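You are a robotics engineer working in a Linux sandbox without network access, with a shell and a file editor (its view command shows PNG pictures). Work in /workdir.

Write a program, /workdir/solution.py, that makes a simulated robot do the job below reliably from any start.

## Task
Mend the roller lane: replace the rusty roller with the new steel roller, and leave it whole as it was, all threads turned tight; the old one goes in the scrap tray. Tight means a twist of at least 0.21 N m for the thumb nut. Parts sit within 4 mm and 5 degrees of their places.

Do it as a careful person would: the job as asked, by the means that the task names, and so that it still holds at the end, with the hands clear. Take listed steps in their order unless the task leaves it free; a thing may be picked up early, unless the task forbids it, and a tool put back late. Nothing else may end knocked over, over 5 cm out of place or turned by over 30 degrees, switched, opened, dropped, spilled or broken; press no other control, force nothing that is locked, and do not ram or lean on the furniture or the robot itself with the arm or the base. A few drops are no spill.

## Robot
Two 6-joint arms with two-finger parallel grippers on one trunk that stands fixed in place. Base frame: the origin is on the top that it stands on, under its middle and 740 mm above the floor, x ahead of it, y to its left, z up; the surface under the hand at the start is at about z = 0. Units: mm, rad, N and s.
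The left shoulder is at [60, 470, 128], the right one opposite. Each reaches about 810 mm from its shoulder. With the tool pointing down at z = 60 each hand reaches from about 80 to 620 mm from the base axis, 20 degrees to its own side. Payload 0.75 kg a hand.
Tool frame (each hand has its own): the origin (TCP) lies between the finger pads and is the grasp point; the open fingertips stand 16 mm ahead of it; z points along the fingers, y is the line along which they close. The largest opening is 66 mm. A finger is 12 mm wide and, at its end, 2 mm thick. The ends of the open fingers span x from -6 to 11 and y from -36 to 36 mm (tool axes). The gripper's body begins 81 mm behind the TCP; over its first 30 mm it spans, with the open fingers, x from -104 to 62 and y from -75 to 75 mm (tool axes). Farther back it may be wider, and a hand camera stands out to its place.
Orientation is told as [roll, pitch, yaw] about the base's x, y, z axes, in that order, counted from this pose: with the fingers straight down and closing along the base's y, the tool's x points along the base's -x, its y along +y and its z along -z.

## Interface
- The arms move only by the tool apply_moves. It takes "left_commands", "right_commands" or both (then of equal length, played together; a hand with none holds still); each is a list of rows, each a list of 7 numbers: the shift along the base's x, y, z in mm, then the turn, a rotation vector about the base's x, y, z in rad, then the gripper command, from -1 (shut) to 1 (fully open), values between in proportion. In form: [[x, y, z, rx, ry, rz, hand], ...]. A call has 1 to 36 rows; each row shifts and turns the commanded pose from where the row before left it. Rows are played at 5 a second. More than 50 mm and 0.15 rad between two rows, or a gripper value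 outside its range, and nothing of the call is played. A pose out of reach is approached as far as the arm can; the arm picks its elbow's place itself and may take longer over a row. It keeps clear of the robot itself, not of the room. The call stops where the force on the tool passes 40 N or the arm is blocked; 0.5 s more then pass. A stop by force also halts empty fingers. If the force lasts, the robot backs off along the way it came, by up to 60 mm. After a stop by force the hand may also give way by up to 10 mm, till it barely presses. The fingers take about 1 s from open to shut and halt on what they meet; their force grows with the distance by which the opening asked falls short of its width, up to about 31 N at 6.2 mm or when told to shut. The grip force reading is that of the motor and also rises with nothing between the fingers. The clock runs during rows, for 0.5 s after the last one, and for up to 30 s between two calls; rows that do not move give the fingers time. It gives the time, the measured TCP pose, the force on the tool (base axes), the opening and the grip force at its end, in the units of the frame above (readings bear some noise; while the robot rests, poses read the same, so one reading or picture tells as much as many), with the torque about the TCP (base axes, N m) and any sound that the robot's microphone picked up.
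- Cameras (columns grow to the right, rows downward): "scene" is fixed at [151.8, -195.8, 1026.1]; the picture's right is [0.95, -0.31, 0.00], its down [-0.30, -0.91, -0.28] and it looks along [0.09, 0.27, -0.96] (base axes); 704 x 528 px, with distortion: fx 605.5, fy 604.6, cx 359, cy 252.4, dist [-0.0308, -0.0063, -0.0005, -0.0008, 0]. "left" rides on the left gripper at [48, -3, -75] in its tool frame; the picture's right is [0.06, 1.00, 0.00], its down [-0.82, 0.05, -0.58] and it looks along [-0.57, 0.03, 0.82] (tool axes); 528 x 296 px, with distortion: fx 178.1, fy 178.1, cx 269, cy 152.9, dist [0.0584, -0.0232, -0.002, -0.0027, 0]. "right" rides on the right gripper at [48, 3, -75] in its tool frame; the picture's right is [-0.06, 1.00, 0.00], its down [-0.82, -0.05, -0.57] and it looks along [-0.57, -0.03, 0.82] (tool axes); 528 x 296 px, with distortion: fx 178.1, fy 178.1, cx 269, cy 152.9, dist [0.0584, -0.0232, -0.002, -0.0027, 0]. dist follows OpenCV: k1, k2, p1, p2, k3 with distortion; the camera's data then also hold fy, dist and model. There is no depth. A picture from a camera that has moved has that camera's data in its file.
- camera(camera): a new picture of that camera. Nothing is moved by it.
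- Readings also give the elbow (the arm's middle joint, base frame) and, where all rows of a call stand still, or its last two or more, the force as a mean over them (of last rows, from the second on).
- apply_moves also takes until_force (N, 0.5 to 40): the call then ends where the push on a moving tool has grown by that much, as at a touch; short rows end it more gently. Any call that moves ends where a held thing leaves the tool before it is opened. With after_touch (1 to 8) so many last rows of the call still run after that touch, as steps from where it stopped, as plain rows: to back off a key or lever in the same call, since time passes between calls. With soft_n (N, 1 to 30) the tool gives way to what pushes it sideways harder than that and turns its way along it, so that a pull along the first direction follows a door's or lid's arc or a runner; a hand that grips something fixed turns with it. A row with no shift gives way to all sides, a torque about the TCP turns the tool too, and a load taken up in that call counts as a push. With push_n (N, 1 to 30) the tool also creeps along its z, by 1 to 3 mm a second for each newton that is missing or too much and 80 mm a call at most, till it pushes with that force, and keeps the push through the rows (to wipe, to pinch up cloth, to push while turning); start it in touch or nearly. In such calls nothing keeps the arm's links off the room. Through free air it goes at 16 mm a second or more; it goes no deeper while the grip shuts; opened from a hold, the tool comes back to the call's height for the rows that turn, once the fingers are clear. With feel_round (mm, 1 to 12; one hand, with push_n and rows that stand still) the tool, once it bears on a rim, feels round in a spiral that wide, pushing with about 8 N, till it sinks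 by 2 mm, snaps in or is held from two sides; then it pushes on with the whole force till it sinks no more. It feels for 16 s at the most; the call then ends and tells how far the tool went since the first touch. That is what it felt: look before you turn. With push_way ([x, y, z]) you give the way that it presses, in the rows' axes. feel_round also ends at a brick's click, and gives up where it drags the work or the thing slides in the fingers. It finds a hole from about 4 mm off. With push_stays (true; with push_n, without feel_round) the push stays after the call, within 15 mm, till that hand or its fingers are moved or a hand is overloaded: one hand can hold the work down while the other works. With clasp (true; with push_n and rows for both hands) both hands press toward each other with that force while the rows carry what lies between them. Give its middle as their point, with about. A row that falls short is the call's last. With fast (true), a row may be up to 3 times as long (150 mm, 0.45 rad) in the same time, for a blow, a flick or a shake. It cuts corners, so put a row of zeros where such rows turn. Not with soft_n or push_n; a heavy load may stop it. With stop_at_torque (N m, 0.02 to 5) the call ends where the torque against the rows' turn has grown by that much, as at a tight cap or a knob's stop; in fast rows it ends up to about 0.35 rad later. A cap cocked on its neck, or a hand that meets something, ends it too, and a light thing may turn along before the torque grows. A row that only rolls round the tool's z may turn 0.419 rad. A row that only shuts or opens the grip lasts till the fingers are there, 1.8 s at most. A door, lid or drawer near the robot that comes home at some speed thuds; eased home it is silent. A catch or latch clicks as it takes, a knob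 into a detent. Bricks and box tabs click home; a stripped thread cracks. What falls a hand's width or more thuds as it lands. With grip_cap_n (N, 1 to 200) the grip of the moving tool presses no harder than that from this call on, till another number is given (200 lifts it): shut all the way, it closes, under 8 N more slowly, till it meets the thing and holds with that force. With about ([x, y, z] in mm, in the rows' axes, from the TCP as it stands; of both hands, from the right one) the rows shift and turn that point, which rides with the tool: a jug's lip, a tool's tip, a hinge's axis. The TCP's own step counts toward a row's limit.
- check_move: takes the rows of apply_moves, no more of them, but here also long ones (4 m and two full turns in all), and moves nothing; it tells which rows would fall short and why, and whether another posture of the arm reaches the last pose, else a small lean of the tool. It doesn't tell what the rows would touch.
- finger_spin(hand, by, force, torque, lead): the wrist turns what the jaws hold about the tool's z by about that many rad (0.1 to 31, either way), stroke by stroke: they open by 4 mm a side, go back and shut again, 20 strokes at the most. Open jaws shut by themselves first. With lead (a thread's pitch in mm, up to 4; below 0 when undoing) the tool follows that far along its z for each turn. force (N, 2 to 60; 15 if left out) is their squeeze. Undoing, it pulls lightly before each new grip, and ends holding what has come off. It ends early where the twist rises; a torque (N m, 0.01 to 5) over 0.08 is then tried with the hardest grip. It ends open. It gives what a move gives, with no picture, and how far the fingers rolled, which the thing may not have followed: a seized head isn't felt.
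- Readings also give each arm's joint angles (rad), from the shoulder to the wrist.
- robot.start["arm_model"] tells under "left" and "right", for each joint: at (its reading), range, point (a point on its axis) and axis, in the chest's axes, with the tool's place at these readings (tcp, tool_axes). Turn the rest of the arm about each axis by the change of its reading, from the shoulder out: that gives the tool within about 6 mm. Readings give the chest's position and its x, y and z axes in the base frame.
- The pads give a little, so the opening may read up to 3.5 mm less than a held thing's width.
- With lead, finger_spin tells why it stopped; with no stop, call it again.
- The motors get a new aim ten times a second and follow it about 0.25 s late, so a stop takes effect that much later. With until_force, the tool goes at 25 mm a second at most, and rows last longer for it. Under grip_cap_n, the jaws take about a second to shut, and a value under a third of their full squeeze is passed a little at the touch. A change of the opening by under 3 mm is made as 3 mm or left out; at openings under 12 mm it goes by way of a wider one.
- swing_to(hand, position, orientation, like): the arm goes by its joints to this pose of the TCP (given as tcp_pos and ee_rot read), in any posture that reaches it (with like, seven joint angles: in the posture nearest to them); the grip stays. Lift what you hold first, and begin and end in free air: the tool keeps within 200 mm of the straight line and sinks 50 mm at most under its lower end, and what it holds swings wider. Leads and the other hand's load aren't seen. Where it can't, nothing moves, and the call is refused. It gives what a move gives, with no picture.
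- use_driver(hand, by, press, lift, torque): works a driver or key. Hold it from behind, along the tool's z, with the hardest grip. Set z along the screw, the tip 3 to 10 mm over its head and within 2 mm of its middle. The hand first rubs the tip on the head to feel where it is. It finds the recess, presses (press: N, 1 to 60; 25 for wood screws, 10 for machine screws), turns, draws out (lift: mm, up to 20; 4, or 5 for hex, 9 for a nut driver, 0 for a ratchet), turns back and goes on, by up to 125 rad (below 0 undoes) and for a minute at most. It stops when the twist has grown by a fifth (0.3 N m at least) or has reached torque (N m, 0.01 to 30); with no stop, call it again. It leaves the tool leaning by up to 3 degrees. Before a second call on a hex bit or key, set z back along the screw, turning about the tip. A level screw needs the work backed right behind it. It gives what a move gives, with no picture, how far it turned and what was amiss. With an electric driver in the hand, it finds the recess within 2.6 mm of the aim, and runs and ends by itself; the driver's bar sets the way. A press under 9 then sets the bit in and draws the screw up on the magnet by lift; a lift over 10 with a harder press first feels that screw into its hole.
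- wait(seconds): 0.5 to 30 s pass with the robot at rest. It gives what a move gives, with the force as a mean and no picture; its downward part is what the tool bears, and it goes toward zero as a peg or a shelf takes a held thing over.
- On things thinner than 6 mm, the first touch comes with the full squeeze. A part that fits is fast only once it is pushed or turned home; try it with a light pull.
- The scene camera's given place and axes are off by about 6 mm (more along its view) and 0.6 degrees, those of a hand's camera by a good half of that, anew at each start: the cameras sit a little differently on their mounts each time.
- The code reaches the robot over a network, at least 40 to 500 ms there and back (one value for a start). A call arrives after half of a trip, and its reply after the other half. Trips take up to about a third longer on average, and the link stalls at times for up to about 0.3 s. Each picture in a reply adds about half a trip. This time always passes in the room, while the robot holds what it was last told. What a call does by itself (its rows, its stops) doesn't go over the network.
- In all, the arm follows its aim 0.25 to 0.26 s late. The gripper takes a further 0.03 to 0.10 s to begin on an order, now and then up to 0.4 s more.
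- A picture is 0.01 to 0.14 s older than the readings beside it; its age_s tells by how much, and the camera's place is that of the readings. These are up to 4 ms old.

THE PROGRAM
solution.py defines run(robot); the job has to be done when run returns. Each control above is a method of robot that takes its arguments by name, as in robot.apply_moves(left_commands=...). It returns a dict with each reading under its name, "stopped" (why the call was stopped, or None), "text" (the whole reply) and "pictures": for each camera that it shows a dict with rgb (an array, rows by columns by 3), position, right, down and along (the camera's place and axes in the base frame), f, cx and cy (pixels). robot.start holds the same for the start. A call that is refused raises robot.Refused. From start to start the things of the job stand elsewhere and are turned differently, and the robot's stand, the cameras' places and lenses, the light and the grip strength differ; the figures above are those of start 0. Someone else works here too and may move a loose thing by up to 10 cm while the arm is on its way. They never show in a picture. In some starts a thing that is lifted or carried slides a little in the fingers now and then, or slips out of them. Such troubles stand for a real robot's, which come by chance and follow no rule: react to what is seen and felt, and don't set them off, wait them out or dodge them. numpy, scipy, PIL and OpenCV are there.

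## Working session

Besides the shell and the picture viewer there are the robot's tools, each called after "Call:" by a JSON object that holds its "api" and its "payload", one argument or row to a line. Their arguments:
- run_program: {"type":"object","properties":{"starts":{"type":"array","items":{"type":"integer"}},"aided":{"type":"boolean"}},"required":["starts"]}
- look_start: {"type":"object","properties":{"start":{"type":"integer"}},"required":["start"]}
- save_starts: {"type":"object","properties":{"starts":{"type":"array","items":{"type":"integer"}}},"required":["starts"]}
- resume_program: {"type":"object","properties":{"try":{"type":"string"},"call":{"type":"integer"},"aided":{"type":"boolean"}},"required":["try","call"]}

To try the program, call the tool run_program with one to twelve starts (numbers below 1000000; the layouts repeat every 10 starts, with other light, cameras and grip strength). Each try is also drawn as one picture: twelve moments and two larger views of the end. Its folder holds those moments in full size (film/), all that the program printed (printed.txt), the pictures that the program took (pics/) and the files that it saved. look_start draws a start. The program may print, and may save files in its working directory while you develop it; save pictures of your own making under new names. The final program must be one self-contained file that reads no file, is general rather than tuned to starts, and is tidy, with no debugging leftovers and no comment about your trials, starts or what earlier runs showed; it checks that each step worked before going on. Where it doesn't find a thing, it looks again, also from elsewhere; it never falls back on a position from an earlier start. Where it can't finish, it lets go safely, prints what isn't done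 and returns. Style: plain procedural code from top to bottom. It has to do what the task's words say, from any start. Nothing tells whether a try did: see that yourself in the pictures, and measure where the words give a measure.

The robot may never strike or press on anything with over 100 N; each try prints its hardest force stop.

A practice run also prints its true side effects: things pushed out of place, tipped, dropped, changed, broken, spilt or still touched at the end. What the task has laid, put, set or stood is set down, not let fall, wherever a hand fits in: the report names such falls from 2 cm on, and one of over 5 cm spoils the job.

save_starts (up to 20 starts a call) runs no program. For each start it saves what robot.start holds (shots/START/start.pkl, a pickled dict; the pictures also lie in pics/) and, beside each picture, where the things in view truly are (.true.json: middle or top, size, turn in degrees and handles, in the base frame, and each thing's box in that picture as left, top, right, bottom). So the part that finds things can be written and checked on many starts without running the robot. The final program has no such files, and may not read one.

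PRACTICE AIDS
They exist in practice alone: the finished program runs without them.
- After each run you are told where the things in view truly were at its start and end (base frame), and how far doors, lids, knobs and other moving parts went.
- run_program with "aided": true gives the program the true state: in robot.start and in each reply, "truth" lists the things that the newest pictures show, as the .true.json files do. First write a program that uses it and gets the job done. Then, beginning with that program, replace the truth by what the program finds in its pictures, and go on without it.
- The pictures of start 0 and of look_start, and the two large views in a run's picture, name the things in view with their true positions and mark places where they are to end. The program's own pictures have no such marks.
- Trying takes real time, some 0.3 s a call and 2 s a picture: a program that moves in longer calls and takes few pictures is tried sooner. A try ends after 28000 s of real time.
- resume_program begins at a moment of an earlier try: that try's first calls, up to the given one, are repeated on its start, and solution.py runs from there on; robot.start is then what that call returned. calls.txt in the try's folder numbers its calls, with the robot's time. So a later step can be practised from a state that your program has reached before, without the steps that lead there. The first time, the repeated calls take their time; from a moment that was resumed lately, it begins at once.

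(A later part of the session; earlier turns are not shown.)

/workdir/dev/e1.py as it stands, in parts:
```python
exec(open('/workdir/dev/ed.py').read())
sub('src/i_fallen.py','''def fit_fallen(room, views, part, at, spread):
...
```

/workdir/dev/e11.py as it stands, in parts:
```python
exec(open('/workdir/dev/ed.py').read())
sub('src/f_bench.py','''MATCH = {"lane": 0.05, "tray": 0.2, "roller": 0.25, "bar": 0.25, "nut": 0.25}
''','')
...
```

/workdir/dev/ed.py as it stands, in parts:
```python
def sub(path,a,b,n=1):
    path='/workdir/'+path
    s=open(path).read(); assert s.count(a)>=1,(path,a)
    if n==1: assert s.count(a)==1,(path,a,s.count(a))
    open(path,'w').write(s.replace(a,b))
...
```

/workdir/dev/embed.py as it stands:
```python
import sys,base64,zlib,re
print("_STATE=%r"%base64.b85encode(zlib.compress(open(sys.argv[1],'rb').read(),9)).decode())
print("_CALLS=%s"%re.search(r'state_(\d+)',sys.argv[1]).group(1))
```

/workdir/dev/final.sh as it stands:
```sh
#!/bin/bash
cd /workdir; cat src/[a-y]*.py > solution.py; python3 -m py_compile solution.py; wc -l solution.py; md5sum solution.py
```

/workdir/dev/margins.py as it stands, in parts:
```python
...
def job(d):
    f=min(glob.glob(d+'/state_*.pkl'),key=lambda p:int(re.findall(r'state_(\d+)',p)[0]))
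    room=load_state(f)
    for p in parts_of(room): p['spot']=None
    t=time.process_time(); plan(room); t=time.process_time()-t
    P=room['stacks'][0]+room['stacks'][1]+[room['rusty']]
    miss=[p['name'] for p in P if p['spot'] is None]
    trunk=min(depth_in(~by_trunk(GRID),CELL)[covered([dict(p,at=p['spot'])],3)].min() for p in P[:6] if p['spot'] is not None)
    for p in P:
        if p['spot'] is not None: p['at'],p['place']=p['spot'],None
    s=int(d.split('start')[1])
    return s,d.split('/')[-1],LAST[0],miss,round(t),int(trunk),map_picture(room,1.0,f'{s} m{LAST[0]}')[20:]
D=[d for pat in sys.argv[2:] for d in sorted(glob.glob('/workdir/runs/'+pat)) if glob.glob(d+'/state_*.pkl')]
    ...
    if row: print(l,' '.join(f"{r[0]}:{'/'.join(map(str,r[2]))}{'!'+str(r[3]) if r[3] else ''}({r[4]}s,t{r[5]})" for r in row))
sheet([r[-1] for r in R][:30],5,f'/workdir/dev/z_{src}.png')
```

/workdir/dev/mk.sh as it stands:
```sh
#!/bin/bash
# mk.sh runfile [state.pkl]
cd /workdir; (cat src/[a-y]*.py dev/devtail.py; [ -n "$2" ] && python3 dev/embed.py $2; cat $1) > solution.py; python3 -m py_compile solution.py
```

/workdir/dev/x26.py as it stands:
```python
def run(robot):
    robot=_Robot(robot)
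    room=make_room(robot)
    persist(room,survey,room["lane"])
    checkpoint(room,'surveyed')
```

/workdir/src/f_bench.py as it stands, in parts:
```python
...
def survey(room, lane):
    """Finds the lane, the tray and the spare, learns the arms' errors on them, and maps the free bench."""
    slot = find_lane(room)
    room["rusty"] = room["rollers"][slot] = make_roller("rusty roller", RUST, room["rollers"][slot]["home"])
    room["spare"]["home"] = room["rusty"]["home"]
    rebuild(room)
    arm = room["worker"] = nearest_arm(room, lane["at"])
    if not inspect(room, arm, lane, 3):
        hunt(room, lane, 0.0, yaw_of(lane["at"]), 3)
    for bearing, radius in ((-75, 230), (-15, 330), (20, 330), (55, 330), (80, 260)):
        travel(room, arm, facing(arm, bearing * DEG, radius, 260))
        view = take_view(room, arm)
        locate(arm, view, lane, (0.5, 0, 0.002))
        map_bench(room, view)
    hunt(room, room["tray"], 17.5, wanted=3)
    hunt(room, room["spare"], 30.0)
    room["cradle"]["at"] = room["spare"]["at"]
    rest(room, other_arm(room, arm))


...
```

Call:
{"api": "run_program", "payload": {
  "starts": [214,314,204,172,208,205,219,210],
  "aided": false
}}

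```text
start 214: the program ran to its end; ended at 117 s after 38 calls; force stops 0; side effects: none; picture: runs/052_start214/film.png
truly, at the start (base frame, mm): roller lane frame middle [232.0, 164.0, 51.0], turned -66.0 degrees; steel roller middle [176.0, 290.0, 45.0], turned -66.0 degrees; steel roller middle [198.0, 240.0, 45.0], turned -66.0 degrees; steel roller middle [220.0, 190.0, 45.0], turned -66.0 degrees; steel roller middle [255.0, -76.0, 30.0], turned -90.0 degrees; steel roller middle [265.0, 89.0, 45.0], turned -66.0 degrees; steel roller middle [287.0, 39.0, 45.0], turned -66.0 degrees; keeper bar middle [153.0, 130.0, 56.0], turned -66.0 degrees; guide rail middle [153.0, 130.0, 75.0], turned -66.0 degrees; keeper bar middle [310.0, 199.0, 56.0], turned -66.0 degrees; guide rail middle [310.0, 199.0, 75.0], turned -66.0 degrees; thumb nut middle [153.0, 130.0, 96.0], turned -66.0 degrees; thumb nut middle [310.0, 199.0, 96.0], turned -66.0 degrees; rusty roller middle [243.0, 139.0, 45.0], turned -66.0 degrees; scrap tray top [389.0, -192.0, 4.0], turned -86.0 degrees; scrap tray middle [389.0, -192.0, 18.0], turned -86.0 degrees
truly, at the end (base frame, mm): roller lane frame middle [232.0, 164.0, 51.0], turned -66.0 degrees; steel roller middle [176.0, 290.0, 45.0], turned -66.0 degrees; steel roller middle [198.0, 240.0, 45.0], turned -66.0 degrees; steel roller middle [220.0, 190.0, 45.0], turned -66.0 degrees; steel roller middle [255.0, -76.0, 30.0], turned -90.0 degrees; steel roller middle [265.0, 89.0, 45.0], turned -66.0 degrees; steel roller middle [287.0, 39.0, 45.0], turned -66.0 degrees; keeper bar middle [153.0, 130.0, 56.0], turned -66.0 degrees; guide rail middle [153.0, 130.0, 75.0], turned -66.0 degrees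; keeper bar middle [310.0, 199.0, 56.0], turned -66.0 degrees; guide rail middle [310.0, 199.0, 75.0], turned -66.0 degrees; thumb nut middle [153.0, 130.0, 96.0], turned -66.0 degrees; thumb nut middle [310.0, 199.0, 96.0], turned -66.0 degrees; rusty roller middle [243.0, 139.0, 45.0], turned -66.0 degrees; scrap tray top [389.0, -192.0, 4.0], turned -86.0 degrees

start 314: the program ran to its end; ended at 124 s after 41 calls; force stops 0; side effects: none; picture: runs/052_start314/film.png
truly, at the start (base frame, mm): roller lane frame middle [232.0, 165.0, 51.0], turned -66.0 degrees; steel roller middle [176.0, 290.0, 45.0], turned -66.0 degrees; steel roller middle [198.0, 240.0, 45.0], turned -66.0 degrees; steel roller middle [220.0, 190.0, 45.0], turned -66.0 degrees; steel roller middle [255.0, -76.0, 30.0], turned -90.0 degrees; steel roller middle [265.0, 89.0, 45.0], turned -66.0 degrees; steel roller middle [287.0, 39.0, 45.0], turned -66.0 degrees; keeper bar middle [153.0, 130.0, 56.0], turned -66.0 degrees; guide rail middle [153.0, 130.0, 75.0], turned -66.0 degrees; keeper bar middle [310.0, 199.0, 56.0], turned -66.0 degrees; guide rail middle [310.0, 199.0, 75.0], turned -66.0 degrees; thumb nut middle [153.0, 130.0, 96.0], turned -66.0 degrees; thumb nut middle [310.0, 199.0, 96.0], turned -66.0 degrees; rusty roller middle [243.0, 139.0, 45.0], turned -66.0 degrees; scrap tray top [389.0, -192.0, 4.0], turned -86.0 degrees; scrap tray middle [389.0, -192.0, 18.0], turned -86.0 degrees
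truly, at the end (base frame, mm): roller lane frame middle [232.0, 165.0, 51.0], turned -66.0 degrees; steel roller middle [176.0, 290.0, 45.0], turned -66.0 degrees; steel roller middle [198.0, 240.0, 45.0], turned -66.0 degrees; steel roller middle [220.0, 190.0, 45.0], turned -66.0 degrees; steel roller middle [255.0, -76.0, 30.0], turned -90.0 degrees; steel roller middle [265.0, 89.0, 45.0], turned -66.0 degrees; steel roller middle [287.0, 39.0, 45.0], turned -66.0 degrees; keeper bar middle [153.0, 130.0, 56.0], turned -66.0 degrees; guide rail middle [153.0, 130.0, 75.0], turned -66.0 degrees; keeper bar middle [310.0, 199.0, 56.0], turned -66.0 degrees; guide rail middle [310.0, 199.0, 75.0], turned -66.0 degrees; thumb nut middle [153.0, 130.0, 96.0], turned -66.0 degrees; thumb nut middle [310.0, 199.0, 96.0], turned -66.0 degrees; rusty roller middle [243.0, 139.0, 45.0], turned -66.0 degrees; scrap tray top [389.0, -192.0, 4.0], turned -86.0 degrees

start 204: the program ran to its end; ended at 160 s after 53 calls; force stops 0; side effects: none; picture: runs/052_start204/film.png
truly, at the start (base frame, mm): roller lane frame middle [232.0, 165.0, 51.0], turned -66.0 degrees; steel roller middle [176.0, 290.0, 45.0], turned -66.0 degrees; steel roller middle [198.0, 240.0, 45.0], turned -66.0 degrees; steel roller middle [220.0, 190.0, 45.0], turned -66.0 degrees; steel roller middle [255.0, -76.0, 30.0], turned -90.0 degrees; steel roller middle [265.0, 89.0, 45.0], turned -66.0 degrees; steel roller middle [287.0, 39.0, 45.0], turned -66.0 degrees; keeper bar middle [153.0, 130.0, 56.0], turned -66.0 degrees; guide rail middle [153.0, 130.0, 75.0], turned -66.0 degrees; keeper bar middle [310.0, 199.0, 56.0], turned -66.0 degrees; guide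 rail middle [310.0, 199.0, 75.0], turned -66.0 degrees; thumb nut middle [153.0, 130.0, 96.0], turned -66.0 degrees; thumb nut middle [310.0, 199.0, 96.0], turned -66.0 degrees; rusty roller middle [243.0, 139.0, 45.0], turned -66.0 degrees; scrap tray top [389.0, -192.0, 4.0], turned -86.0 degrees; roller lane leaflet middle [541.0, 102.0, 133.0], turned -90.0 degrees
truly, at the end (base frame, mm): roller lane frame middle [232.0, 165.0, 51.0], turned -66.0 degrees; steel roller middle [176.0, 290.0, 45.0], turned -66.0 degrees; steel roller middle [198.0, 240.0, 45.0], turned -66.0 degrees; steel roller middle [220.0, 190.0, 45.0], turned -66.0 degrees; steel roller middle [255.0, -76.0, 30.0], turned -90.0 degrees; steel roller middle [265.0, 89.0, 45.0], turned -66.0 degrees; steel roller middle [287.0, 39.0, 45.0], turned -66.0 degrees; keeper bar middle [153.0, 130.0, 56.0], turned -66.0 degrees; guide rail middle [153.0, 130.0, 75.0], turned -66.0 degrees; keeper bar middle [310.0, 199.0, 56.0], turned -66.0 degrees; guide rail middle [310.0, 199.0, 75.0], turned -66.0 degrees; thumb nut middle [153.0, 130.0, 96.0], turned -66.0 degrees; thumb nut middle [310.0, 199.0, 96.0], turned -66.0 degrees; rusty roller middle [243.0, 139.0, 45.0], turned -66.0 degrees; scrap tray top [389.0, -192.0, 4.0], turned -86.0 degrees

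start 172: the program ran to its end; ended at 97 s after 31 calls; force stops 0; side effects: none; picture: runs/052_start172/film.png
truly, at the start (base frame, mm): roller lane frame middle [335.0, 227.0, 51.0], turned -95.0 degrees; steel roller middle [347.0, 364.0, 45.0], turned -95.0 degrees; steel roller middle [342.0, 309.0, 45.0], turned -95.0 degrees; steel roller middle [338.0, 254.0, 45.0], turned -95.0 degrees; steel roller middle [355.0, -76.0, 30.0], turned -90.0 degrees; steel roller middle [328.0, 145.0, 45.0], turned -95.0 degrees; steel roller middle [323.0, 90.0, 45.0], turned -95.0 degrees; keeper bar middle [250.0, 234.0, 56.0], turned -95.0 degrees; guide rail middle [250.0, 234.0, 75.0], turned -95.0 degrees; keeper bar middle [420.0, 220.0, 56.0], turned -95.0 degrees; guide rail middle [420.0, 220.0, 75.0], turned -95.0 degrees; thumb nut middle [250.0, 234.0, 96.0], turned -95.0 degrees; thumb nut middle [420.0, 220.0, 96.0], turned -95.0 degrees; rusty roller middle [333.0, 200.0, 45.0], turned -95.0 degrees; scrap tray top [467.0, -214.0, 4.0], turned -96.0 degrees; roller lane leaflet middle [608.0, 169.0, 133.0], turned -87.0 degrees
truly, at the end (base frame, mm): roller lane frame middle [335.0, 227.0, 51.0], turned -95.0 degrees; steel roller middle [347.0, 364.0, 45.0], turned -95.0 degrees; steel roller middle [342.0, 309.0, 45.0], turned -95.0 degrees; steel roller middle [338.0, 254.0, 45.0], turned -95.0 degrees; steel roller middle [355.0, -76.0, 30.0], turned -90.0 degrees; steel roller middle [328.0, 145.0, 45.0], turned -95.0 degrees; steel roller middle [323.0, 90.0, 45.0], turned -95.0 degrees; keeper bar middle [250.0, 234.0, 56.0], turned -95.0 degrees; guide rail middle [250.0, 234.0, 75.0], turned -95.0 degrees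; keeper bar middle [420.0, 220.0, 56.0], turned -95.0 degrees; guide rail middle [420.0, 220.0, 75.0], turned -95.0 degrees; thumb nut middle [250.0, 234.0, 96.0], turned -95.0 degrees; thumb nut middle [420.0, 220.0, 96.0], turned -95.0 degrees; rusty roller middle [333.0, 200.0, 45.0], turned -95.0 degrees; scrap tray top [467.0, -214.0, 4.0], turned -96.0 degrees

start 208: the program ran to its end; ended at 87 s after 32 calls; force stops 0; side effects: none; picture: runs/052_start208/film.png
truly, at the start (base frame, mm): roller lane frame middle [287.0, 287.0, 51.0], turned -94.0 degrees; steel roller middle [296.0, 424.0, 45.0], turned -94.0 degrees; steel roller middle [292.0, 369.0, 45.0], turned -94.0 degrees; steel roller middle [289.0, 314.0, 45.0], turned -94.0 degrees; steel roller middle [255.0, -76.0, 30.0], turned -90.0 degrees; steel roller middle [281.0, 204.0, 45.0], turned -94.0 degrees; steel roller middle [278.0, 149.0, 45.0], turned -94.0 degrees; keeper bar middle [201.0, 292.0, 56.0], turned -94.0 degrees; guide rail middle [201.0, 292.0, 75.0], turned -94.0 degrees; keeper bar middle [372.0, 281.0, 56.0], turned -94.0 degrees; guide rail middle [372.0, 281.0, 75.0], turned -94.0 degrees; thumb nut middle [201.0, 292.0, 96.0], turned -94.0 degrees; thumb nut middle [372.0, 281.0, 96.0], turned -94.0 degrees; rusty roller middle [285.0, 259.0, 45.0], turned -94.0 degrees; scrap tray top [277.0, -169.0, 4.0], turned -86.0 degrees; roller lane leaflet middle [567.0, 85.0, 133.0], turned -85.0 degrees
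truly, at the end (base frame, mm): roller lane frame middle [287.0, 287.0, 51.0], turned -94.0 degrees; steel roller middle [296.0, 424.0, 45.0], turned -94.0 degrees; steel roller middle [292.0, 369.0, 45.0], turned -94.0 degrees; steel roller middle [289.0, 314.0, 45.0], turned -94.0 degrees; steel roller middle [255.0, -76.0, 30.0], turned -90.0 degrees; steel roller middle [281.0, 204.0, 45.0], turned -94.0 degrees; steel roller middle [278.0, 149.0, 45.0], turned -94.0 degrees; keeper bar middle [201.0, 292.0, 56.0], turned -94.0 degrees; guide rail middle [201.0, 292.0, 75.0], turned -94.0 degrees; keeper bar middle [372.0, 281.0, 56.0], turned -94.0 degrees; guide rail middle [372.0, 281.0, 75.0], turned -94.0 degrees; thumb nut middle [201.0, 292.0, 96.0], turned -94.0 degrees; thumb nut middle [372.0, 281.0, 96.0], turned -94.0 degrees; rusty roller middle [285.0, 259.0, 45.0], turned -94.0 degrees; scrap tray top [277.0, -169.0, 4.0], turned -86.0 degrees

start 205: the program ran to its end; ended at 97 s after 35 calls; force stops 0; side effects: none; picture: runs/052_start205/film.png
truly, at the start (base frame, mm): roller lane frame middle [295.0, 213.0, 51.0], turned -74.0 degrees; steel roller middle [257.0, 345.0, 45.0], turned -74.0 degrees; steel roller middle [272.0, 292.0, 45.0], turned -74.0 degrees; steel roller middle [288.0, 240.0, 45.0], turned -74.0 degrees; steel roller middle [255.0, -76.0, 30.0], turned -90.0 degrees; steel roller middle [318.0, 134.0, 45.0], turned -74.0 degrees; steel roller middle [333.0, 81.0, 45.0], turned -74.0 degrees; keeper bar middle [213.0, 190.0, 56.0], turned -74.0 degrees; guide rail middle [213.0, 190.0, 75.0], turned -74.0 degrees; keeper bar middle [377.0, 237.0, 56.0], turned -74.0 degrees; guide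 rail middle [377.0, 237.0, 75.0], turned -74.0 degrees; thumb nut middle [213.0, 190.0, 96.0], turned -74.0 degrees; thumb nut middle [377.0, 237.0, 96.0], turned -74.0 degrees; rusty roller middle [303.0, 187.0, 45.0], turned -74.0 degrees; scrap tray top [146.0, -214.0, 4.0], turned -73.0 degrees; scrap tray middle [146.0, -214.0, 18.0], turned -73.0 degrees
truly, at the end (base frame, mm): roller lane frame middle [295.0, 213.0, 51.0], turned -74.0 degrees; steel roller middle [257.0, 345.0, 45.0], turned -74.0 degrees; steel roller middle [272.0, 292.0, 45.0], turned -74.0 degrees; steel roller middle [288.0, 240.0, 45.0], turned -74.0 degrees; steel roller middle [255.0, -76.0, 30.0], turned -90.0 degrees; steel roller middle [318.0, 134.0, 45.0], turned -74.0 degrees; steel roller middle [333.0, 81.0, 45.0], turned -74.0 degrees; keeper bar middle [213.0, 190.0, 56.0], turned -74.0 degrees; guide rail middle [213.0, 190.0, 75.0], turned -74.0 degrees; keeper bar middle [377.0, 237.0, 56.0], turned -74.0 degrees; guide rail middle [377.0, 237.0, 75.0], turned -74.0 degrees; thumb nut middle [213.0, 190.0, 96.0], turned -74.0 degrees; thumb nut middle [377.0, 237.0, 96.0], turned -74.0 degrees; rusty roller middle [303.0, 187.0, 45.0], turned -74.0 degrees; scrap tray top [146.0, -214.0, 4.0], turned -73.0 degrees

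start 219: the program ran to its end; ended at 103 s after 33 calls; force stops 0; side effects: none; picture: runs/052_start219/film.png
truly, at the start (base frame, mm): roller lane frame middle [397.0, 387.0, 51.0], turned -121.0 degrees; steel roller middle [468.0, 506.0, 45.0], turned -121.0 degrees; steel roller middle [440.0, 458.0, 45.0], turned -121.0 degrees; steel roller middle [412.0, 411.0, 45.0], turned -121.0 degrees; steel roller middle [355.0, -76.0, 30.0], turned -90.0 degrees; steel roller middle [355.0, 316.0, 45.0], turned -121.0 degrees; steel roller middle [327.0, 269.0, 45.0], turned -121.0 degrees; keeper bar middle [324.0, 431.0, 56.0], turned -121.0 degrees; guide rail middle [324.0, 431.0, 75.0], turned -121.0 degrees; keeper bar middle [471.0, 344.0, 56.0], turned -121.0 degrees; guide rail middle [471.0, 344.0, 75.0], turned -121.0 degrees; thumb nut middle [324.0, 431.0, 96.0], turned -121.0 degrees; thumb nut middle [471.0, 344.0, 96.0], turned -121.0 degrees; rusty roller middle [383.0, 364.0, 45.0], turned -121.0 degrees; scrap tray top [277.0, -182.0, 4.0], turned 103.0 degrees; scrap tray middle [277.0, -182.0, 18.0], turned 103.0 degrees
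truly, at the end (base frame, mm): roller lane frame middle [397.0, 387.0, 51.0], turned -121.0 degrees; steel roller middle [468.0, 506.0, 45.0], turned -121.0 degrees; steel roller middle [440.0, 458.0, 45.0], turned -121.0 degrees; steel roller middle [412.0, 411.0, 45.0], turned -121.0 degrees; steel roller middle [355.0, -76.0, 30.0], turned -90.0 degrees; steel roller middle [355.0, 316.0, 45.0], turned -121.0 degrees; steel roller middle [327.0, 269.0, 45.0], turned -121.0 degrees; keeper bar middle [324.0, 431.0, 56.0], turned -121.0 degrees; guide rail middle [324.0, 431.0, 75.0], turned -121.0 degrees; keeper bar middle [471.0, 344.0, 56.0], turned -121.0 degrees; guide rail middle [471.0, 344.0, 75.0], turned -121.0 degrees; thumb nut middle [324.0, 431.0, 96.0], turned -121.0 degrees; thumb nut middle [471.0, 344.0, 96.0], turned -121.0 degrees; rusty roller middle [383.0, 364.0, 45.0], turned -121.0 degrees; scrap tray top [277.0, -182.0, 4.0], turned 103.0 degrees

start 210: the program ran to its end; ended at 92 s after 32 calls; force stops 0; side effects: none; picture: runs/052_start210/film.png
truly, at the start (base frame, mm): roller lane frame middle [199.0, 149.0, 51.0], turned -91.0 degrees; steel roller middle [203.0, 286.0, 45.0], turned -91.0 degrees; steel roller middle [201.0, 231.0, 45.0], turned -91.0 degrees; steel roller middle [200.0, 176.0, 45.0], turned -91.0 degrees; steel roller middle [355.0, -76.0, 30.0], turned -90.0 degrees; steel roller middle [197.0, 66.0, 45.0], turned -91.0 degrees; steel roller middle [196.0, 11.0, 45.0], turned -91.0 degrees; guide rail middle [114.0, 151.0, 75.0], turned -91.0 degrees; keeper bar middle [285.0, 146.0, 56.0], turned -91.0 degrees; guide rail middle [285.0, 146.0, 75.0], turned -91.0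 degrees; thumb nut middle [114.0, 151.0, 96.0], turned -91.0 degrees; thumb nut middle [285.0, 146.0, 96.0], turned -91.0 degrees; rusty roller middle [198.0, 121.0, 45.0], turned -91.0 degrees; scrap tray top [351.0, -203.0, 4.0], turned -105.0 degrees; scrap tray middle [351.0, -203.0, 18.0], turned -105.0 degrees; roller lane leaflet middle [650.0, 113.0, 133.0], turned -87.0 degrees
truly, at the end (base frame, mm): roller lane frame middle [199.0, 149.0, 51.0], turned -91.0 degrees; steel roller middle [203.0, 286.0, 45.0], turned -91.0 degrees; steel roller middle [201.0, 231.0, 45.0], turned -91.0 degrees; steel roller middle [200.0, 176.0, 45.0], turned -91.0 degrees; steel roller middle [355.0, -76.0, 30.0], turned -90.0 degrees; steel roller middle [197.0, 66.0, 45.0], turned -91.0 degrees; steel roller middle [196.0, 11.0, 45.0], turned -91.0 degrees; guide rail middle [114.0, 151.0, 75.0], turned -91.0 degrees; keeper bar middle [285.0, 146.0, 56.0], turned -91.0 degrees; guide rail middle [285.0, 146.0, 75.0], turned -91.0 degrees; thumb nut middle [114.0, 151.0, 96.0], turned -91.0 degrees; thumb nut middle [285.0, 146.0, 96.0], turned -91.0 degrees; rusty roller middle [198.0, 121.0, 45.0], turned -91.0 degrees; scrap tray top [351.0, -203.0, 4.0], turned -105.0 degrees
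```

```bash
cd /workdir && bash dev/final.sh; export OMP_NUM_THREADS=1 OPENBLAS_NUM_THREADS=1; sed -i "s/map_picture(room,1.0/map_picture(room,1.2/; s/\[:30\],5,/[:30],4,/" dev/margins.py; time J=2 python3 dev/margins.py src '052_*'; grep -h "locate lane" runs/052_start214/log.txt runs/052_start219/log.txt runs/052_start210/log.txt | cut -c1-170
```

```text
2078 solution.py
9c1ca818b82e3ea76f05c7a896756933  solution.py
0 210:45/0(2s,t265)
2 172:30/20(5s,t104)
4 204:30/0(18s,t0) 214:24/0(47s,t353) 314:37/0(3s,t0)
5 205:45/0(6s,t42)
8 208:30/0(3s,t0)
9 219:45/0(1s,t0)
    v2 locate lane ok 0.82/591 at [ 241.   180.2  197.2 -152.1] corr [-8.5  2.3 -1.2  1.7 -1.6 -0.1] thing [ 0.7  0.1  0.  -0. ]
    v3 locate lane ok 0.80/551 at [131.1 172.2 201.8  -5.2] corr [ 0.4 -5.3  0.5 -0.3 -0.5 -0.1] thing [-0.2  1.6  0.  -0.2]
    v4 locate lane ok 0.81/503 at [ 260.7  246.8  201.8 -119. ] corr [-2.4  3.7 -0.1 -0.   0.4 -0.1] thing [ 0.5 -1.1  0.  -0. ]
  v5 locate lane ok 0.80/389 at [122.3 245.8 260.4 -75.6] corr [-0.5 -1.3  0.2 -0.2 -0.1  0.1] thing [ 0.  0.  0. -0.]
  v6 locate lane ok 0.79/248 at [377.  384.2 255.5 -15. ] corr [-1.9  2.6  1.1  0.3 -0.4  0. ] thing [-0. -0.  0. -0.]
  v7 locate lane FAILED 0.00/0 at [372.1 581.8 260.5  20. ] corr [ 0.  0.  0. -0.  0. -0.] thing [0. 0. 0. 0.]
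  v8 locate lane FAILED 0.00/0 at [250.4 742.7 260.   55. ] corr [0. 0. 0. 0. 0. 0.] thing [0. 0. 0. 0.]
  v9 locate lane FAILED 0.00/0 at [103.9 725.2 263.9  80.1] corr [ 0.  0.  0.  0. -0. -0.] thing [0. 0. 0. 0.]
    v1 locate lane ok 0.82/702 at [370.8 411.8 199.5 -29.8] corr [-5.3 10.4 -0.5 -0.7  2.2 -0.8] thing [-0.  -1.5  0.   0.1]
    v2 locate lane ok 0.75/546 at [330.8 336.5 201.1  45. ] corr [ 1.2 -0.1 -0.4  0.3  0.   0. ] thing [-0.   0.   0.  -0.1]
    v3 locate lane ok 0.81/509 at [360.9 480.7 200.9 -69. ] corr [-1.3  0.  -0.1 -0.4 -0.2 -0. ] thing [ 0.1  0.   0.  -0. ]
  v4 locate lane ok 0.82/357 at [120.6 250.2 260.3 -75.1] corr [-0.5  0.3 -0.1  0.3 -0.  -0.1] thing [ 0. -0.  0.  0.]
  v5 locate lane ok 0.79/497 at [378.2 382.6 256.9 -15.1] corr [ 0.5 -0.2  0.1 -0.1  0.   0. ] thing [-0.  0.  0.  0.]
  v6 locate lane ok 0.92/463 at [369.9 583.7 260.7  19.9] corr [-1.2  0.5  0.4 -0.1 -0.   0. ] thing [ 0.1 -0.   0.  -0. ]
  v7 locate lane ok 1.00/35 at [250.4 740.3 260.1  54.5] corr [ 0.3 -0.1 -0.3  0.1  0.1  0.1] thing [-0.  0.  0. -0.]
  v8 locate lane FAILED 0.00/0 at [104.5 725.1 262.3  80.4] corr [ 0.  0.  0. -0. -0. -0.] thing [0. 0. 0. 0.]
    v1 locate lane ok 0.85/656 at [172.6 149.8 197.3  -1.3] corr [-1.6 -0.6  0.9 -0.1 -0.2  0.6] thing [ 0. -0.  0. -0.]
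    v2 locate lane ok 0.91/586 at [109.6 162.3 202.   -9.6] corr [-0.2 -0.1  0.5  0.   0.   0. ] thing [ 0.  0.  0. -0.]
    v3 locate lane ok 0.88/568 at [ 244.   224.5  195.1 -123.9] corr [-0.1 -0.  -0.3  0.4  0.   0.1] thing [-0.  -0.   0.  -0.1]
  v4 locate lane ok 0.91/541 at [122.7 247.6 265.4 -75.1] corr [ 0.5  0.7 -0.1 -0.1  0.1  0. ] thing [-0. -0.  0.  0.]
  v5 locate lane ok 0.88/157 at [378.1 383.3 257.2 -15. ] corr [ 0.1 -0.  -0.2  0.   0.1 -0.1] thing [-0. -0.  0.  0.]
  v6 locate lane FAILED 0.00/0 at [369.2 580.8 260.3  19.9] corr [0. 0. 0. 0. 0. 0.] thing [0. 0. 0. 0.]
  v7 locate lane FAILED 0.00/0 at [250.7 741.1 261.8  54.9] corr [ 0.  0.  0.  0.  0. -0.] thing [0. 0. 0. 0.]
  v8 locate lane FAILED 0.00/0 at [105.2 727.3 261.2  80. ] corr [ 0.  0.  0.  0. -0. -0.] thing [0. 0. 0. 0.]
real	1m3.756s
user	1m24.819s
sys	0m1.069s
```

View /workdir/dev/z_src.png

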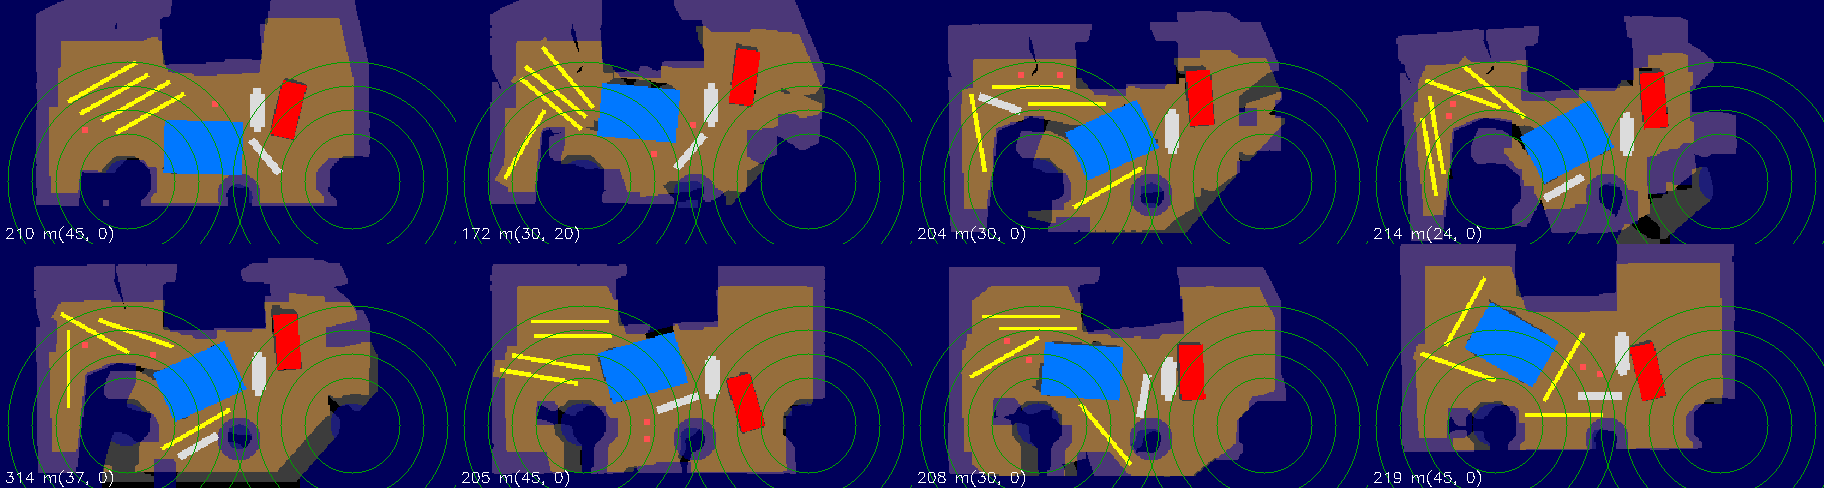

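```bash
cd /workdir && python3 - <<'EOF'
exec(open('dev/ed.py').read())
f='src/f_bench.py'
sub(f,'''((-75, 230), (-15, 330), (20, 330), (55, 330), (80, 260)):''','''((-80, 220), (-15, 330), (5, 220), (20, 330), (55, 330), (80, 220)):''')
EOF
bash dev/mk.sh dev/x26.py
```

```text
(no output)
```

Call:
{"api": "run_program", "payload": {
  "starts": [214,314,204,172,208],
  "aided": false
}}

```text
start 214: the program ran to its end; ended at 120 s after 41 calls; force stops 0; side effects: none; picture: runs/053_start214/film.png
truly, at the start (base frame, mm): roller lane frame middle [232.0, 164.0, 51.0], turned -66.0 degrees; steel roller middle [176.0, 290.0, 45.0], turned -66.0 degrees; steel roller middle [198.0, 240.0, 45.0], turned -66.0 degrees; steel roller middle [220.0, 190.0, 45.0], turned -66.0 degrees; steel roller middle [255.0, -76.0, 30.0], turned -90.0 degrees; steel roller middle [265.0, 89.0, 45.0], turned -66.0 degrees; steel roller middle [287.0, 39.0, 45.0], turned -66.0 degrees; keeper bar middle [153.0, 130.0, 56.0], turned -66.0 degrees; guide rail middle [153.0, 130.0, 75.0], turned -66.0 degrees; keeper bar middle [310.0, 199.0, 56.0], turned -66.0 degrees; guide rail middle [310.0, 199.0, 75.0], turned -66.0 degrees; thumb nut middle [153.0, 130.0, 96.0], turned -66.0 degrees; thumb nut middle [310.0, 199.0, 96.0], turned -66.0 degrees; rusty roller middle [243.0, 139.0, 45.0], turned -66.0 degrees; scrap tray top [389.0, -192.0, 4.0], turned -86.0 degrees; scrap tray middle [389.0, -192.0, 18.0], turned -86.0 degrees
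truly, at the end (base frame, mm): roller lane frame middle [232.0, 164.0, 51.0], turned -66.0 degrees; steel roller middle [176.0, 290.0, 45.0], turned -66.0 degrees; steel roller middle [198.0, 240.0, 45.0], turned -66.0 degrees; steel roller middle [220.0, 190.0, 45.0], turned -66.0 degrees; steel roller middle [255.0, -76.0, 30.0], turned -90.0 degrees; steel roller middle [265.0, 89.0, 45.0], turned -66.0 degrees; steel roller middle [287.0, 39.0, 45.0], turned -66.0 degrees; keeper bar middle [153.0, 130.0, 56.0], turned -66.0 degrees; guide rail middle [153.0, 130.0, 75.0], turned -66.0 degrees; keeper bar middle [310.0, 199.0, 56.0], turned -66.0 degrees; guide rail middle [310.0, 199.0, 75.0], turned -66.0 degrees; thumb nut middle [153.0, 130.0, 96.0], turned -66.0 degrees; thumb nut middle [310.0, 199.0, 96.0], turned -66.0 degrees; rusty roller middle [243.0, 139.0, 45.0], turned -66.0 degrees; scrap tray top [389.0, -192.0, 4.0], turned -86.0 degrees

start 314: the program ran to its end; ended at 123 s after 43 calls; force stops 0; side effects: none; picture: runs/053_start314/film.png
truly, at the start (base frame, mm): roller lane frame middle [232.0, 165.0, 51.0], turned -66.0 degrees; steel roller middle [176.0, 290.0, 45.0], turned -66.0 degrees; steel roller middle [198.0, 240.0, 45.0], turned -66.0 degrees; steel roller middle [220.0, 190.0, 45.0], turned -66.0 degrees; steel roller middle [255.0, -76.0, 30.0], turned -90.0 degrees; steel roller middle [265.0, 89.0, 45.0], turned -66.0 degrees; steel roller middle [287.0, 39.0, 45.0], turned -66.0 degrees; keeper bar middle [153.0, 130.0, 56.0], turned -66.0 degrees; guide rail middle [153.0, 130.0, 75.0], turned -66.0 degrees; keeper bar middle [310.0, 199.0, 56.0], turned -66.0 degrees; guide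 rail middle [310.0, 199.0, 75.0], turned -66.0 degrees; thumb nut middle [153.0, 130.0, 96.0], turned -66.0 degrees; thumb nut middle [310.0, 199.0, 96.0], turned -66.0 degrees; rusty roller middle [243.0, 139.0, 45.0], turned -66.0 degrees; scrap tray top [389.0, -192.0, 4.0], turned -86.0 degrees; scrap tray middle [389.0, -192.0, 18.0], turned -86.0 degrees
truly, at the end (base frame, mm): roller lane frame middle [232.0, 165.0, 51.0], turned -66.0 degrees; steel roller middle [176.0, 290.0, 45.0], turned -66.0 degrees; steel roller middle [198.0, 240.0, 45.0], turned -66.0 degrees; steel roller middle [220.0, 190.0, 45.0], turned -66.0 degrees; steel roller middle [255.0, -76.0, 30.0], turned -90.0 degrees; steel roller middle [265.0, 89.0, 45.0], turned -66.0 degrees; steel roller middle [287.0, 39.0, 45.0], turned -66.0 degrees; keeper bar middle [153.0, 130.0, 56.0], turned -66.0 degrees; guide rail middle [153.0, 130.0, 75.0], turned -66.0 degrees; keeper bar middle [310.0, 199.0, 56.0], turned -66.0 degrees; guide rail middle [310.0, 199.0, 75.0], turned -66.0 degrees; thumb nut middle [153.0, 130.0, 96.0], turned -66.0 degrees; thumb nut middle [310.0, 199.0, 96.0], turned -66.0 degrees; rusty roller middle [243.0, 139.0, 45.0], turned -66.0 degrees; scrap tray top [389.0, -192.0, 4.0], turned -86.0 degrees

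start 204: the program ran to its end; ended at 157 s after 56 calls; force stops 0; side effects: none; picture: runs/053_start204/film.png
truly, at the start (base frame, mm): roller lane frame middle [232.0, 165.0, 51.0], turned -66.0 degrees; steel roller middle [176.0, 290.0, 45.0], turned -66.0 degrees; steel roller middle [198.0, 240.0, 45.0], turned -66.0 degrees; steel roller middle [220.0, 190.0, 45.0], turned -66.0 degrees; steel roller middle [255.0, -76.0, 30.0], turned -90.0 degrees; steel roller middle [265.0, 89.0, 45.0], turned -66.0 degrees; steel roller middle [287.0, 39.0, 45.0], turned -66.0 degrees; keeper bar middle [153.0, 130.0, 56.0], turned -66.0 degrees; guide rail middle [153.0, 130.0, 75.0], turned -66.0 degrees; keeper bar middle [310.0, 199.0, 56.0], turned -66.0 degrees; guide rail middle [310.0, 199.0, 75.0], turned -66.0 degrees; thumb nut middle [153.0, 130.0, 96.0], turned -66.0 degrees; thumb nut middle [310.0, 199.0, 96.0], turned -66.0 degrees; rusty roller middle [243.0, 139.0, 45.0], turned -66.0 degrees; scrap tray top [389.0, -192.0, 4.0], turned -86.0 degrees; roller lane leaflet middle [541.0, 102.0, 133.0], turned -90.0 degrees
truly, at the end (base frame, mm): roller lane frame middle [232.0, 165.0, 51.0], turned -66.0 degrees; steel roller middle [176.0, 290.0, 45.0], turned -66.0 degrees; steel roller middle [198.0, 240.0, 45.0], turned -66.0 degrees; steel roller middle [220.0, 190.0, 45.0], turned -66.0 degrees; steel roller middle [255.0, -76.0, 30.0], turned -90.0 degrees; steel roller middle [265.0, 89.0, 45.0], turned -66.0 degrees; steel roller middle [287.0, 39.0, 45.0], turned -66.0 degrees; keeper bar middle [153.0, 130.0, 56.0], turned -66.0 degrees; guide rail middle [153.0, 130.0, 75.0], turned -66.0 degrees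; keeper bar middle [310.0, 199.0, 56.0], turned -66.0 degrees; guide rail middle [310.0, 199.0, 75.0], turned -66.0 degrees; thumb nut middle [153.0, 130.0, 96.0], turned -66.0 degrees; thumb nut middle [310.0, 199.0, 96.0], turned -66.0 degrees; rusty roller middle [243.0, 139.0, 45.0], turned -66.0 degrees; scrap tray top [389.0, -192.0, 4.0], turned -86.0 degrees

start 172: the program ran to its end; ended at 99 s after 34 calls; force stops 0; side effects: none; picture: runs/053_start172/film.png
truly, at the start (base frame, mm): roller lane frame middle [335.0, 227.0, 51.0], turned -95.0 degrees; steel roller middle [347.0, 364.0, 45.0], turned -95.0 degrees; steel roller middle [342.0, 309.0, 45.0], turned -95.0 degrees; steel roller middle [338.0, 254.0, 45.0], turned -95.0 degrees; steel roller middle [355.0, -76.0, 30.0], turned -90.0 degrees; steel roller middle [328.0, 145.0, 45.0], turned -95.0 degrees; steel roller middle [323.0, 90.0, 45.0], turned -95.0 degrees; keeper bar middle [250.0, 234.0, 56.0], turned -95.0 degrees; guide rail middle [250.0, 234.0, 75.0], turned -95.0 degrees; keeper bar middle [420.0, 220.0, 56.0], turned -95.0 degrees; guide rail middle [420.0, 220.0, 75.0], turned -95.0 degrees; thumb nut middle [250.0, 234.0, 96.0], turned -95.0 degrees; thumb nut middle [420.0, 220.0, 96.0], turned -95.0 degrees; rusty roller middle [333.0, 200.0, 45.0], turned -95.0 degrees; scrap tray top [467.0, -214.0, 4.0], turned -96.0 degrees; roller lane leaflet middle [608.0, 169.0, 133.0], turned -87.0 degrees
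truly, at the end (base frame, mm): roller lane frame middle [335.0, 227.0, 51.0], turned -95.0 degrees; steel roller middle [347.0, 364.0, 45.0], turned -95.0 degrees; steel roller middle [342.0, 309.0, 45.0], turned -95.0 degrees; steel roller middle [338.0, 254.0, 45.0], turned -95.0 degrees; steel roller middle [355.0, -76.0, 30.0], turned -90.0 degrees; steel roller middle [328.0, 145.0, 45.0], turned -95.0 degrees; steel roller middle [323.0, 90.0, 45.0], turned -95.0 degrees; keeper bar middle [250.0, 234.0, 56.0], turned -95.0 degrees; guide rail middle [250.0, 234.0, 75.0], turned -95.0 degrees; keeper bar middle [420.0, 220.0, 56.0], turned -95.0 degrees; guide rail middle [420.0, 220.0, 75.0], turned -95.0 degrees; thumb nut middle [250.0, 234.0, 96.0], turned -95.0 degrees; thumb nut middle [420.0, 220.0, 96.0], turned -95.0 degrees; rusty roller middle [333.0, 200.0, 45.0], turned -95.0 degrees; scrap tray top [467.0, -214.0, 4.0], turned -96.0 degrees

start 208: the program ran to its end; ended at 89 s after 35 calls; force stops 0; side effects: none; picture: runs/053_start208/film.png
truly, at the start (base frame, mm): roller lane frame middle [287.0, 287.0, 51.0], turned -94.0 degrees; steel roller middle [296.0, 424.0, 45.0], turned -94.0 degrees; steel roller middle [292.0, 369.0, 45.0], turned -94.0 degrees; steel roller middle [289.0, 314.0, 45.0], turned -94.0 degrees; steel roller middle [255.0, -76.0, 30.0], turned -90.0 degrees; steel roller middle [281.0, 204.0, 45.0], turned -94.0 degrees; steel roller middle [278.0, 149.0, 45.0], turned -94.0 degrees; keeper bar middle [201.0, 292.0, 56.0], turned -94.0 degrees; guide rail middle [201.0, 292.0, 75.0], turned -94.0 degrees; keeper bar middle [372.0, 281.0, 56.0], turned -94.0 degrees; guide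 rail middle [372.0, 281.0, 75.0], turned -94.0 degrees; thumb nut middle [201.0, 292.0, 96.0], turned -94.0 degrees; thumb nut middle [372.0, 281.0, 96.0], turned -94.0 degrees; rusty roller middle [285.0, 259.0, 45.0], turned -94.0 degrees; scrap tray top [277.0, -169.0, 4.0], turned -86.0 degrees; roller lane leaflet middle [567.0, 85.0, 133.0], turned -85.0 degrees
truly, at the end (base frame, mm): roller lane frame middle [287.0, 287.0, 51.0], turned -94.0 degrees; steel roller middle [296.0, 424.0, 45.0], turned -94.0 degrees; steel roller middle [292.0, 369.0, 45.0], turned -94.0 degrees; steel roller middle [289.0, 314.0, 45.0], turned -94.0 degrees; steel roller middle [255.0, -76.0, 30.0], turned -90.0 degrees; steel roller middle [281.0, 204.0, 45.0], turned -94.0 degrees; steel roller middle [278.0, 149.0, 45.0], turned -94.0 degrees; keeper bar middle [201.0, 292.0, 56.0], turned -94.0 degrees; guide rail middle [201.0, 292.0, 75.0], turned -94.0 degrees; keeper bar middle [372.0, 281.0, 56.0], turned -94.0 degrees; guide rail middle [372.0, 281.0, 75.0], turned -94.0 degrees; thumb nut middle [201.0, 292.0, 96.0], turned -94.0 degrees; thumb nut middle [372.0, 281.0, 96.0], turned -94.0 degrees; rusty roller middle [285.0, 259.0, 45.0], turned -94.0 degrees; scrap tray top [277.0, -169.0, 4.0], turned -86.0 degrees
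```

```bash
cd /workdir && bash dev/final.sh; export OMP_NUM_THREADS=1 OPENBLAS_NUM_THREADS=1; sed -i "s/\[:30\],4,/[:30],3,/; s/map_picture(room,1.2/map_picture(room,1.4/" dev/margins.py; time J=2 python3 dev/margins.py src '053_*'; grep -h "SHORT\|STOPPED\|TROUBLE" runs/053_*/log.txt runs/052_*/log.txt | cut -c1-170
```

```text
2078 solution.py
dd9eaa2ca79b2443b4225352e2bd02b7  solution.py
2 172:37/0(14s,t104)
4 204:37/0(12s,t0) 214:30/0(20s,t42) 314:37/0(10s,t7)
8 208:37/0(2s,t55)
real	0m35.114s
user	0m58.789s
sys	0m0.632s
```

View /workdir/dev/z_src.png

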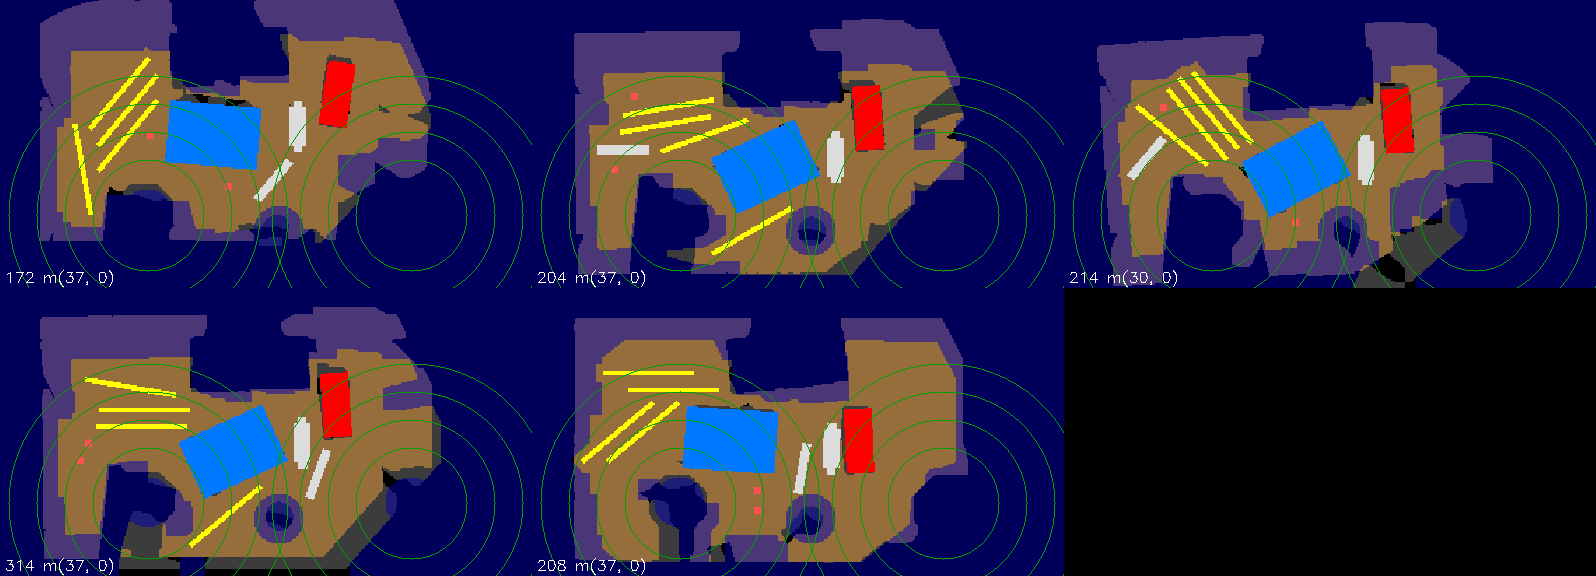

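```bash
cd /workdir && bash dev/mk.sh dev/empty.py
```

```text
(no output)
```

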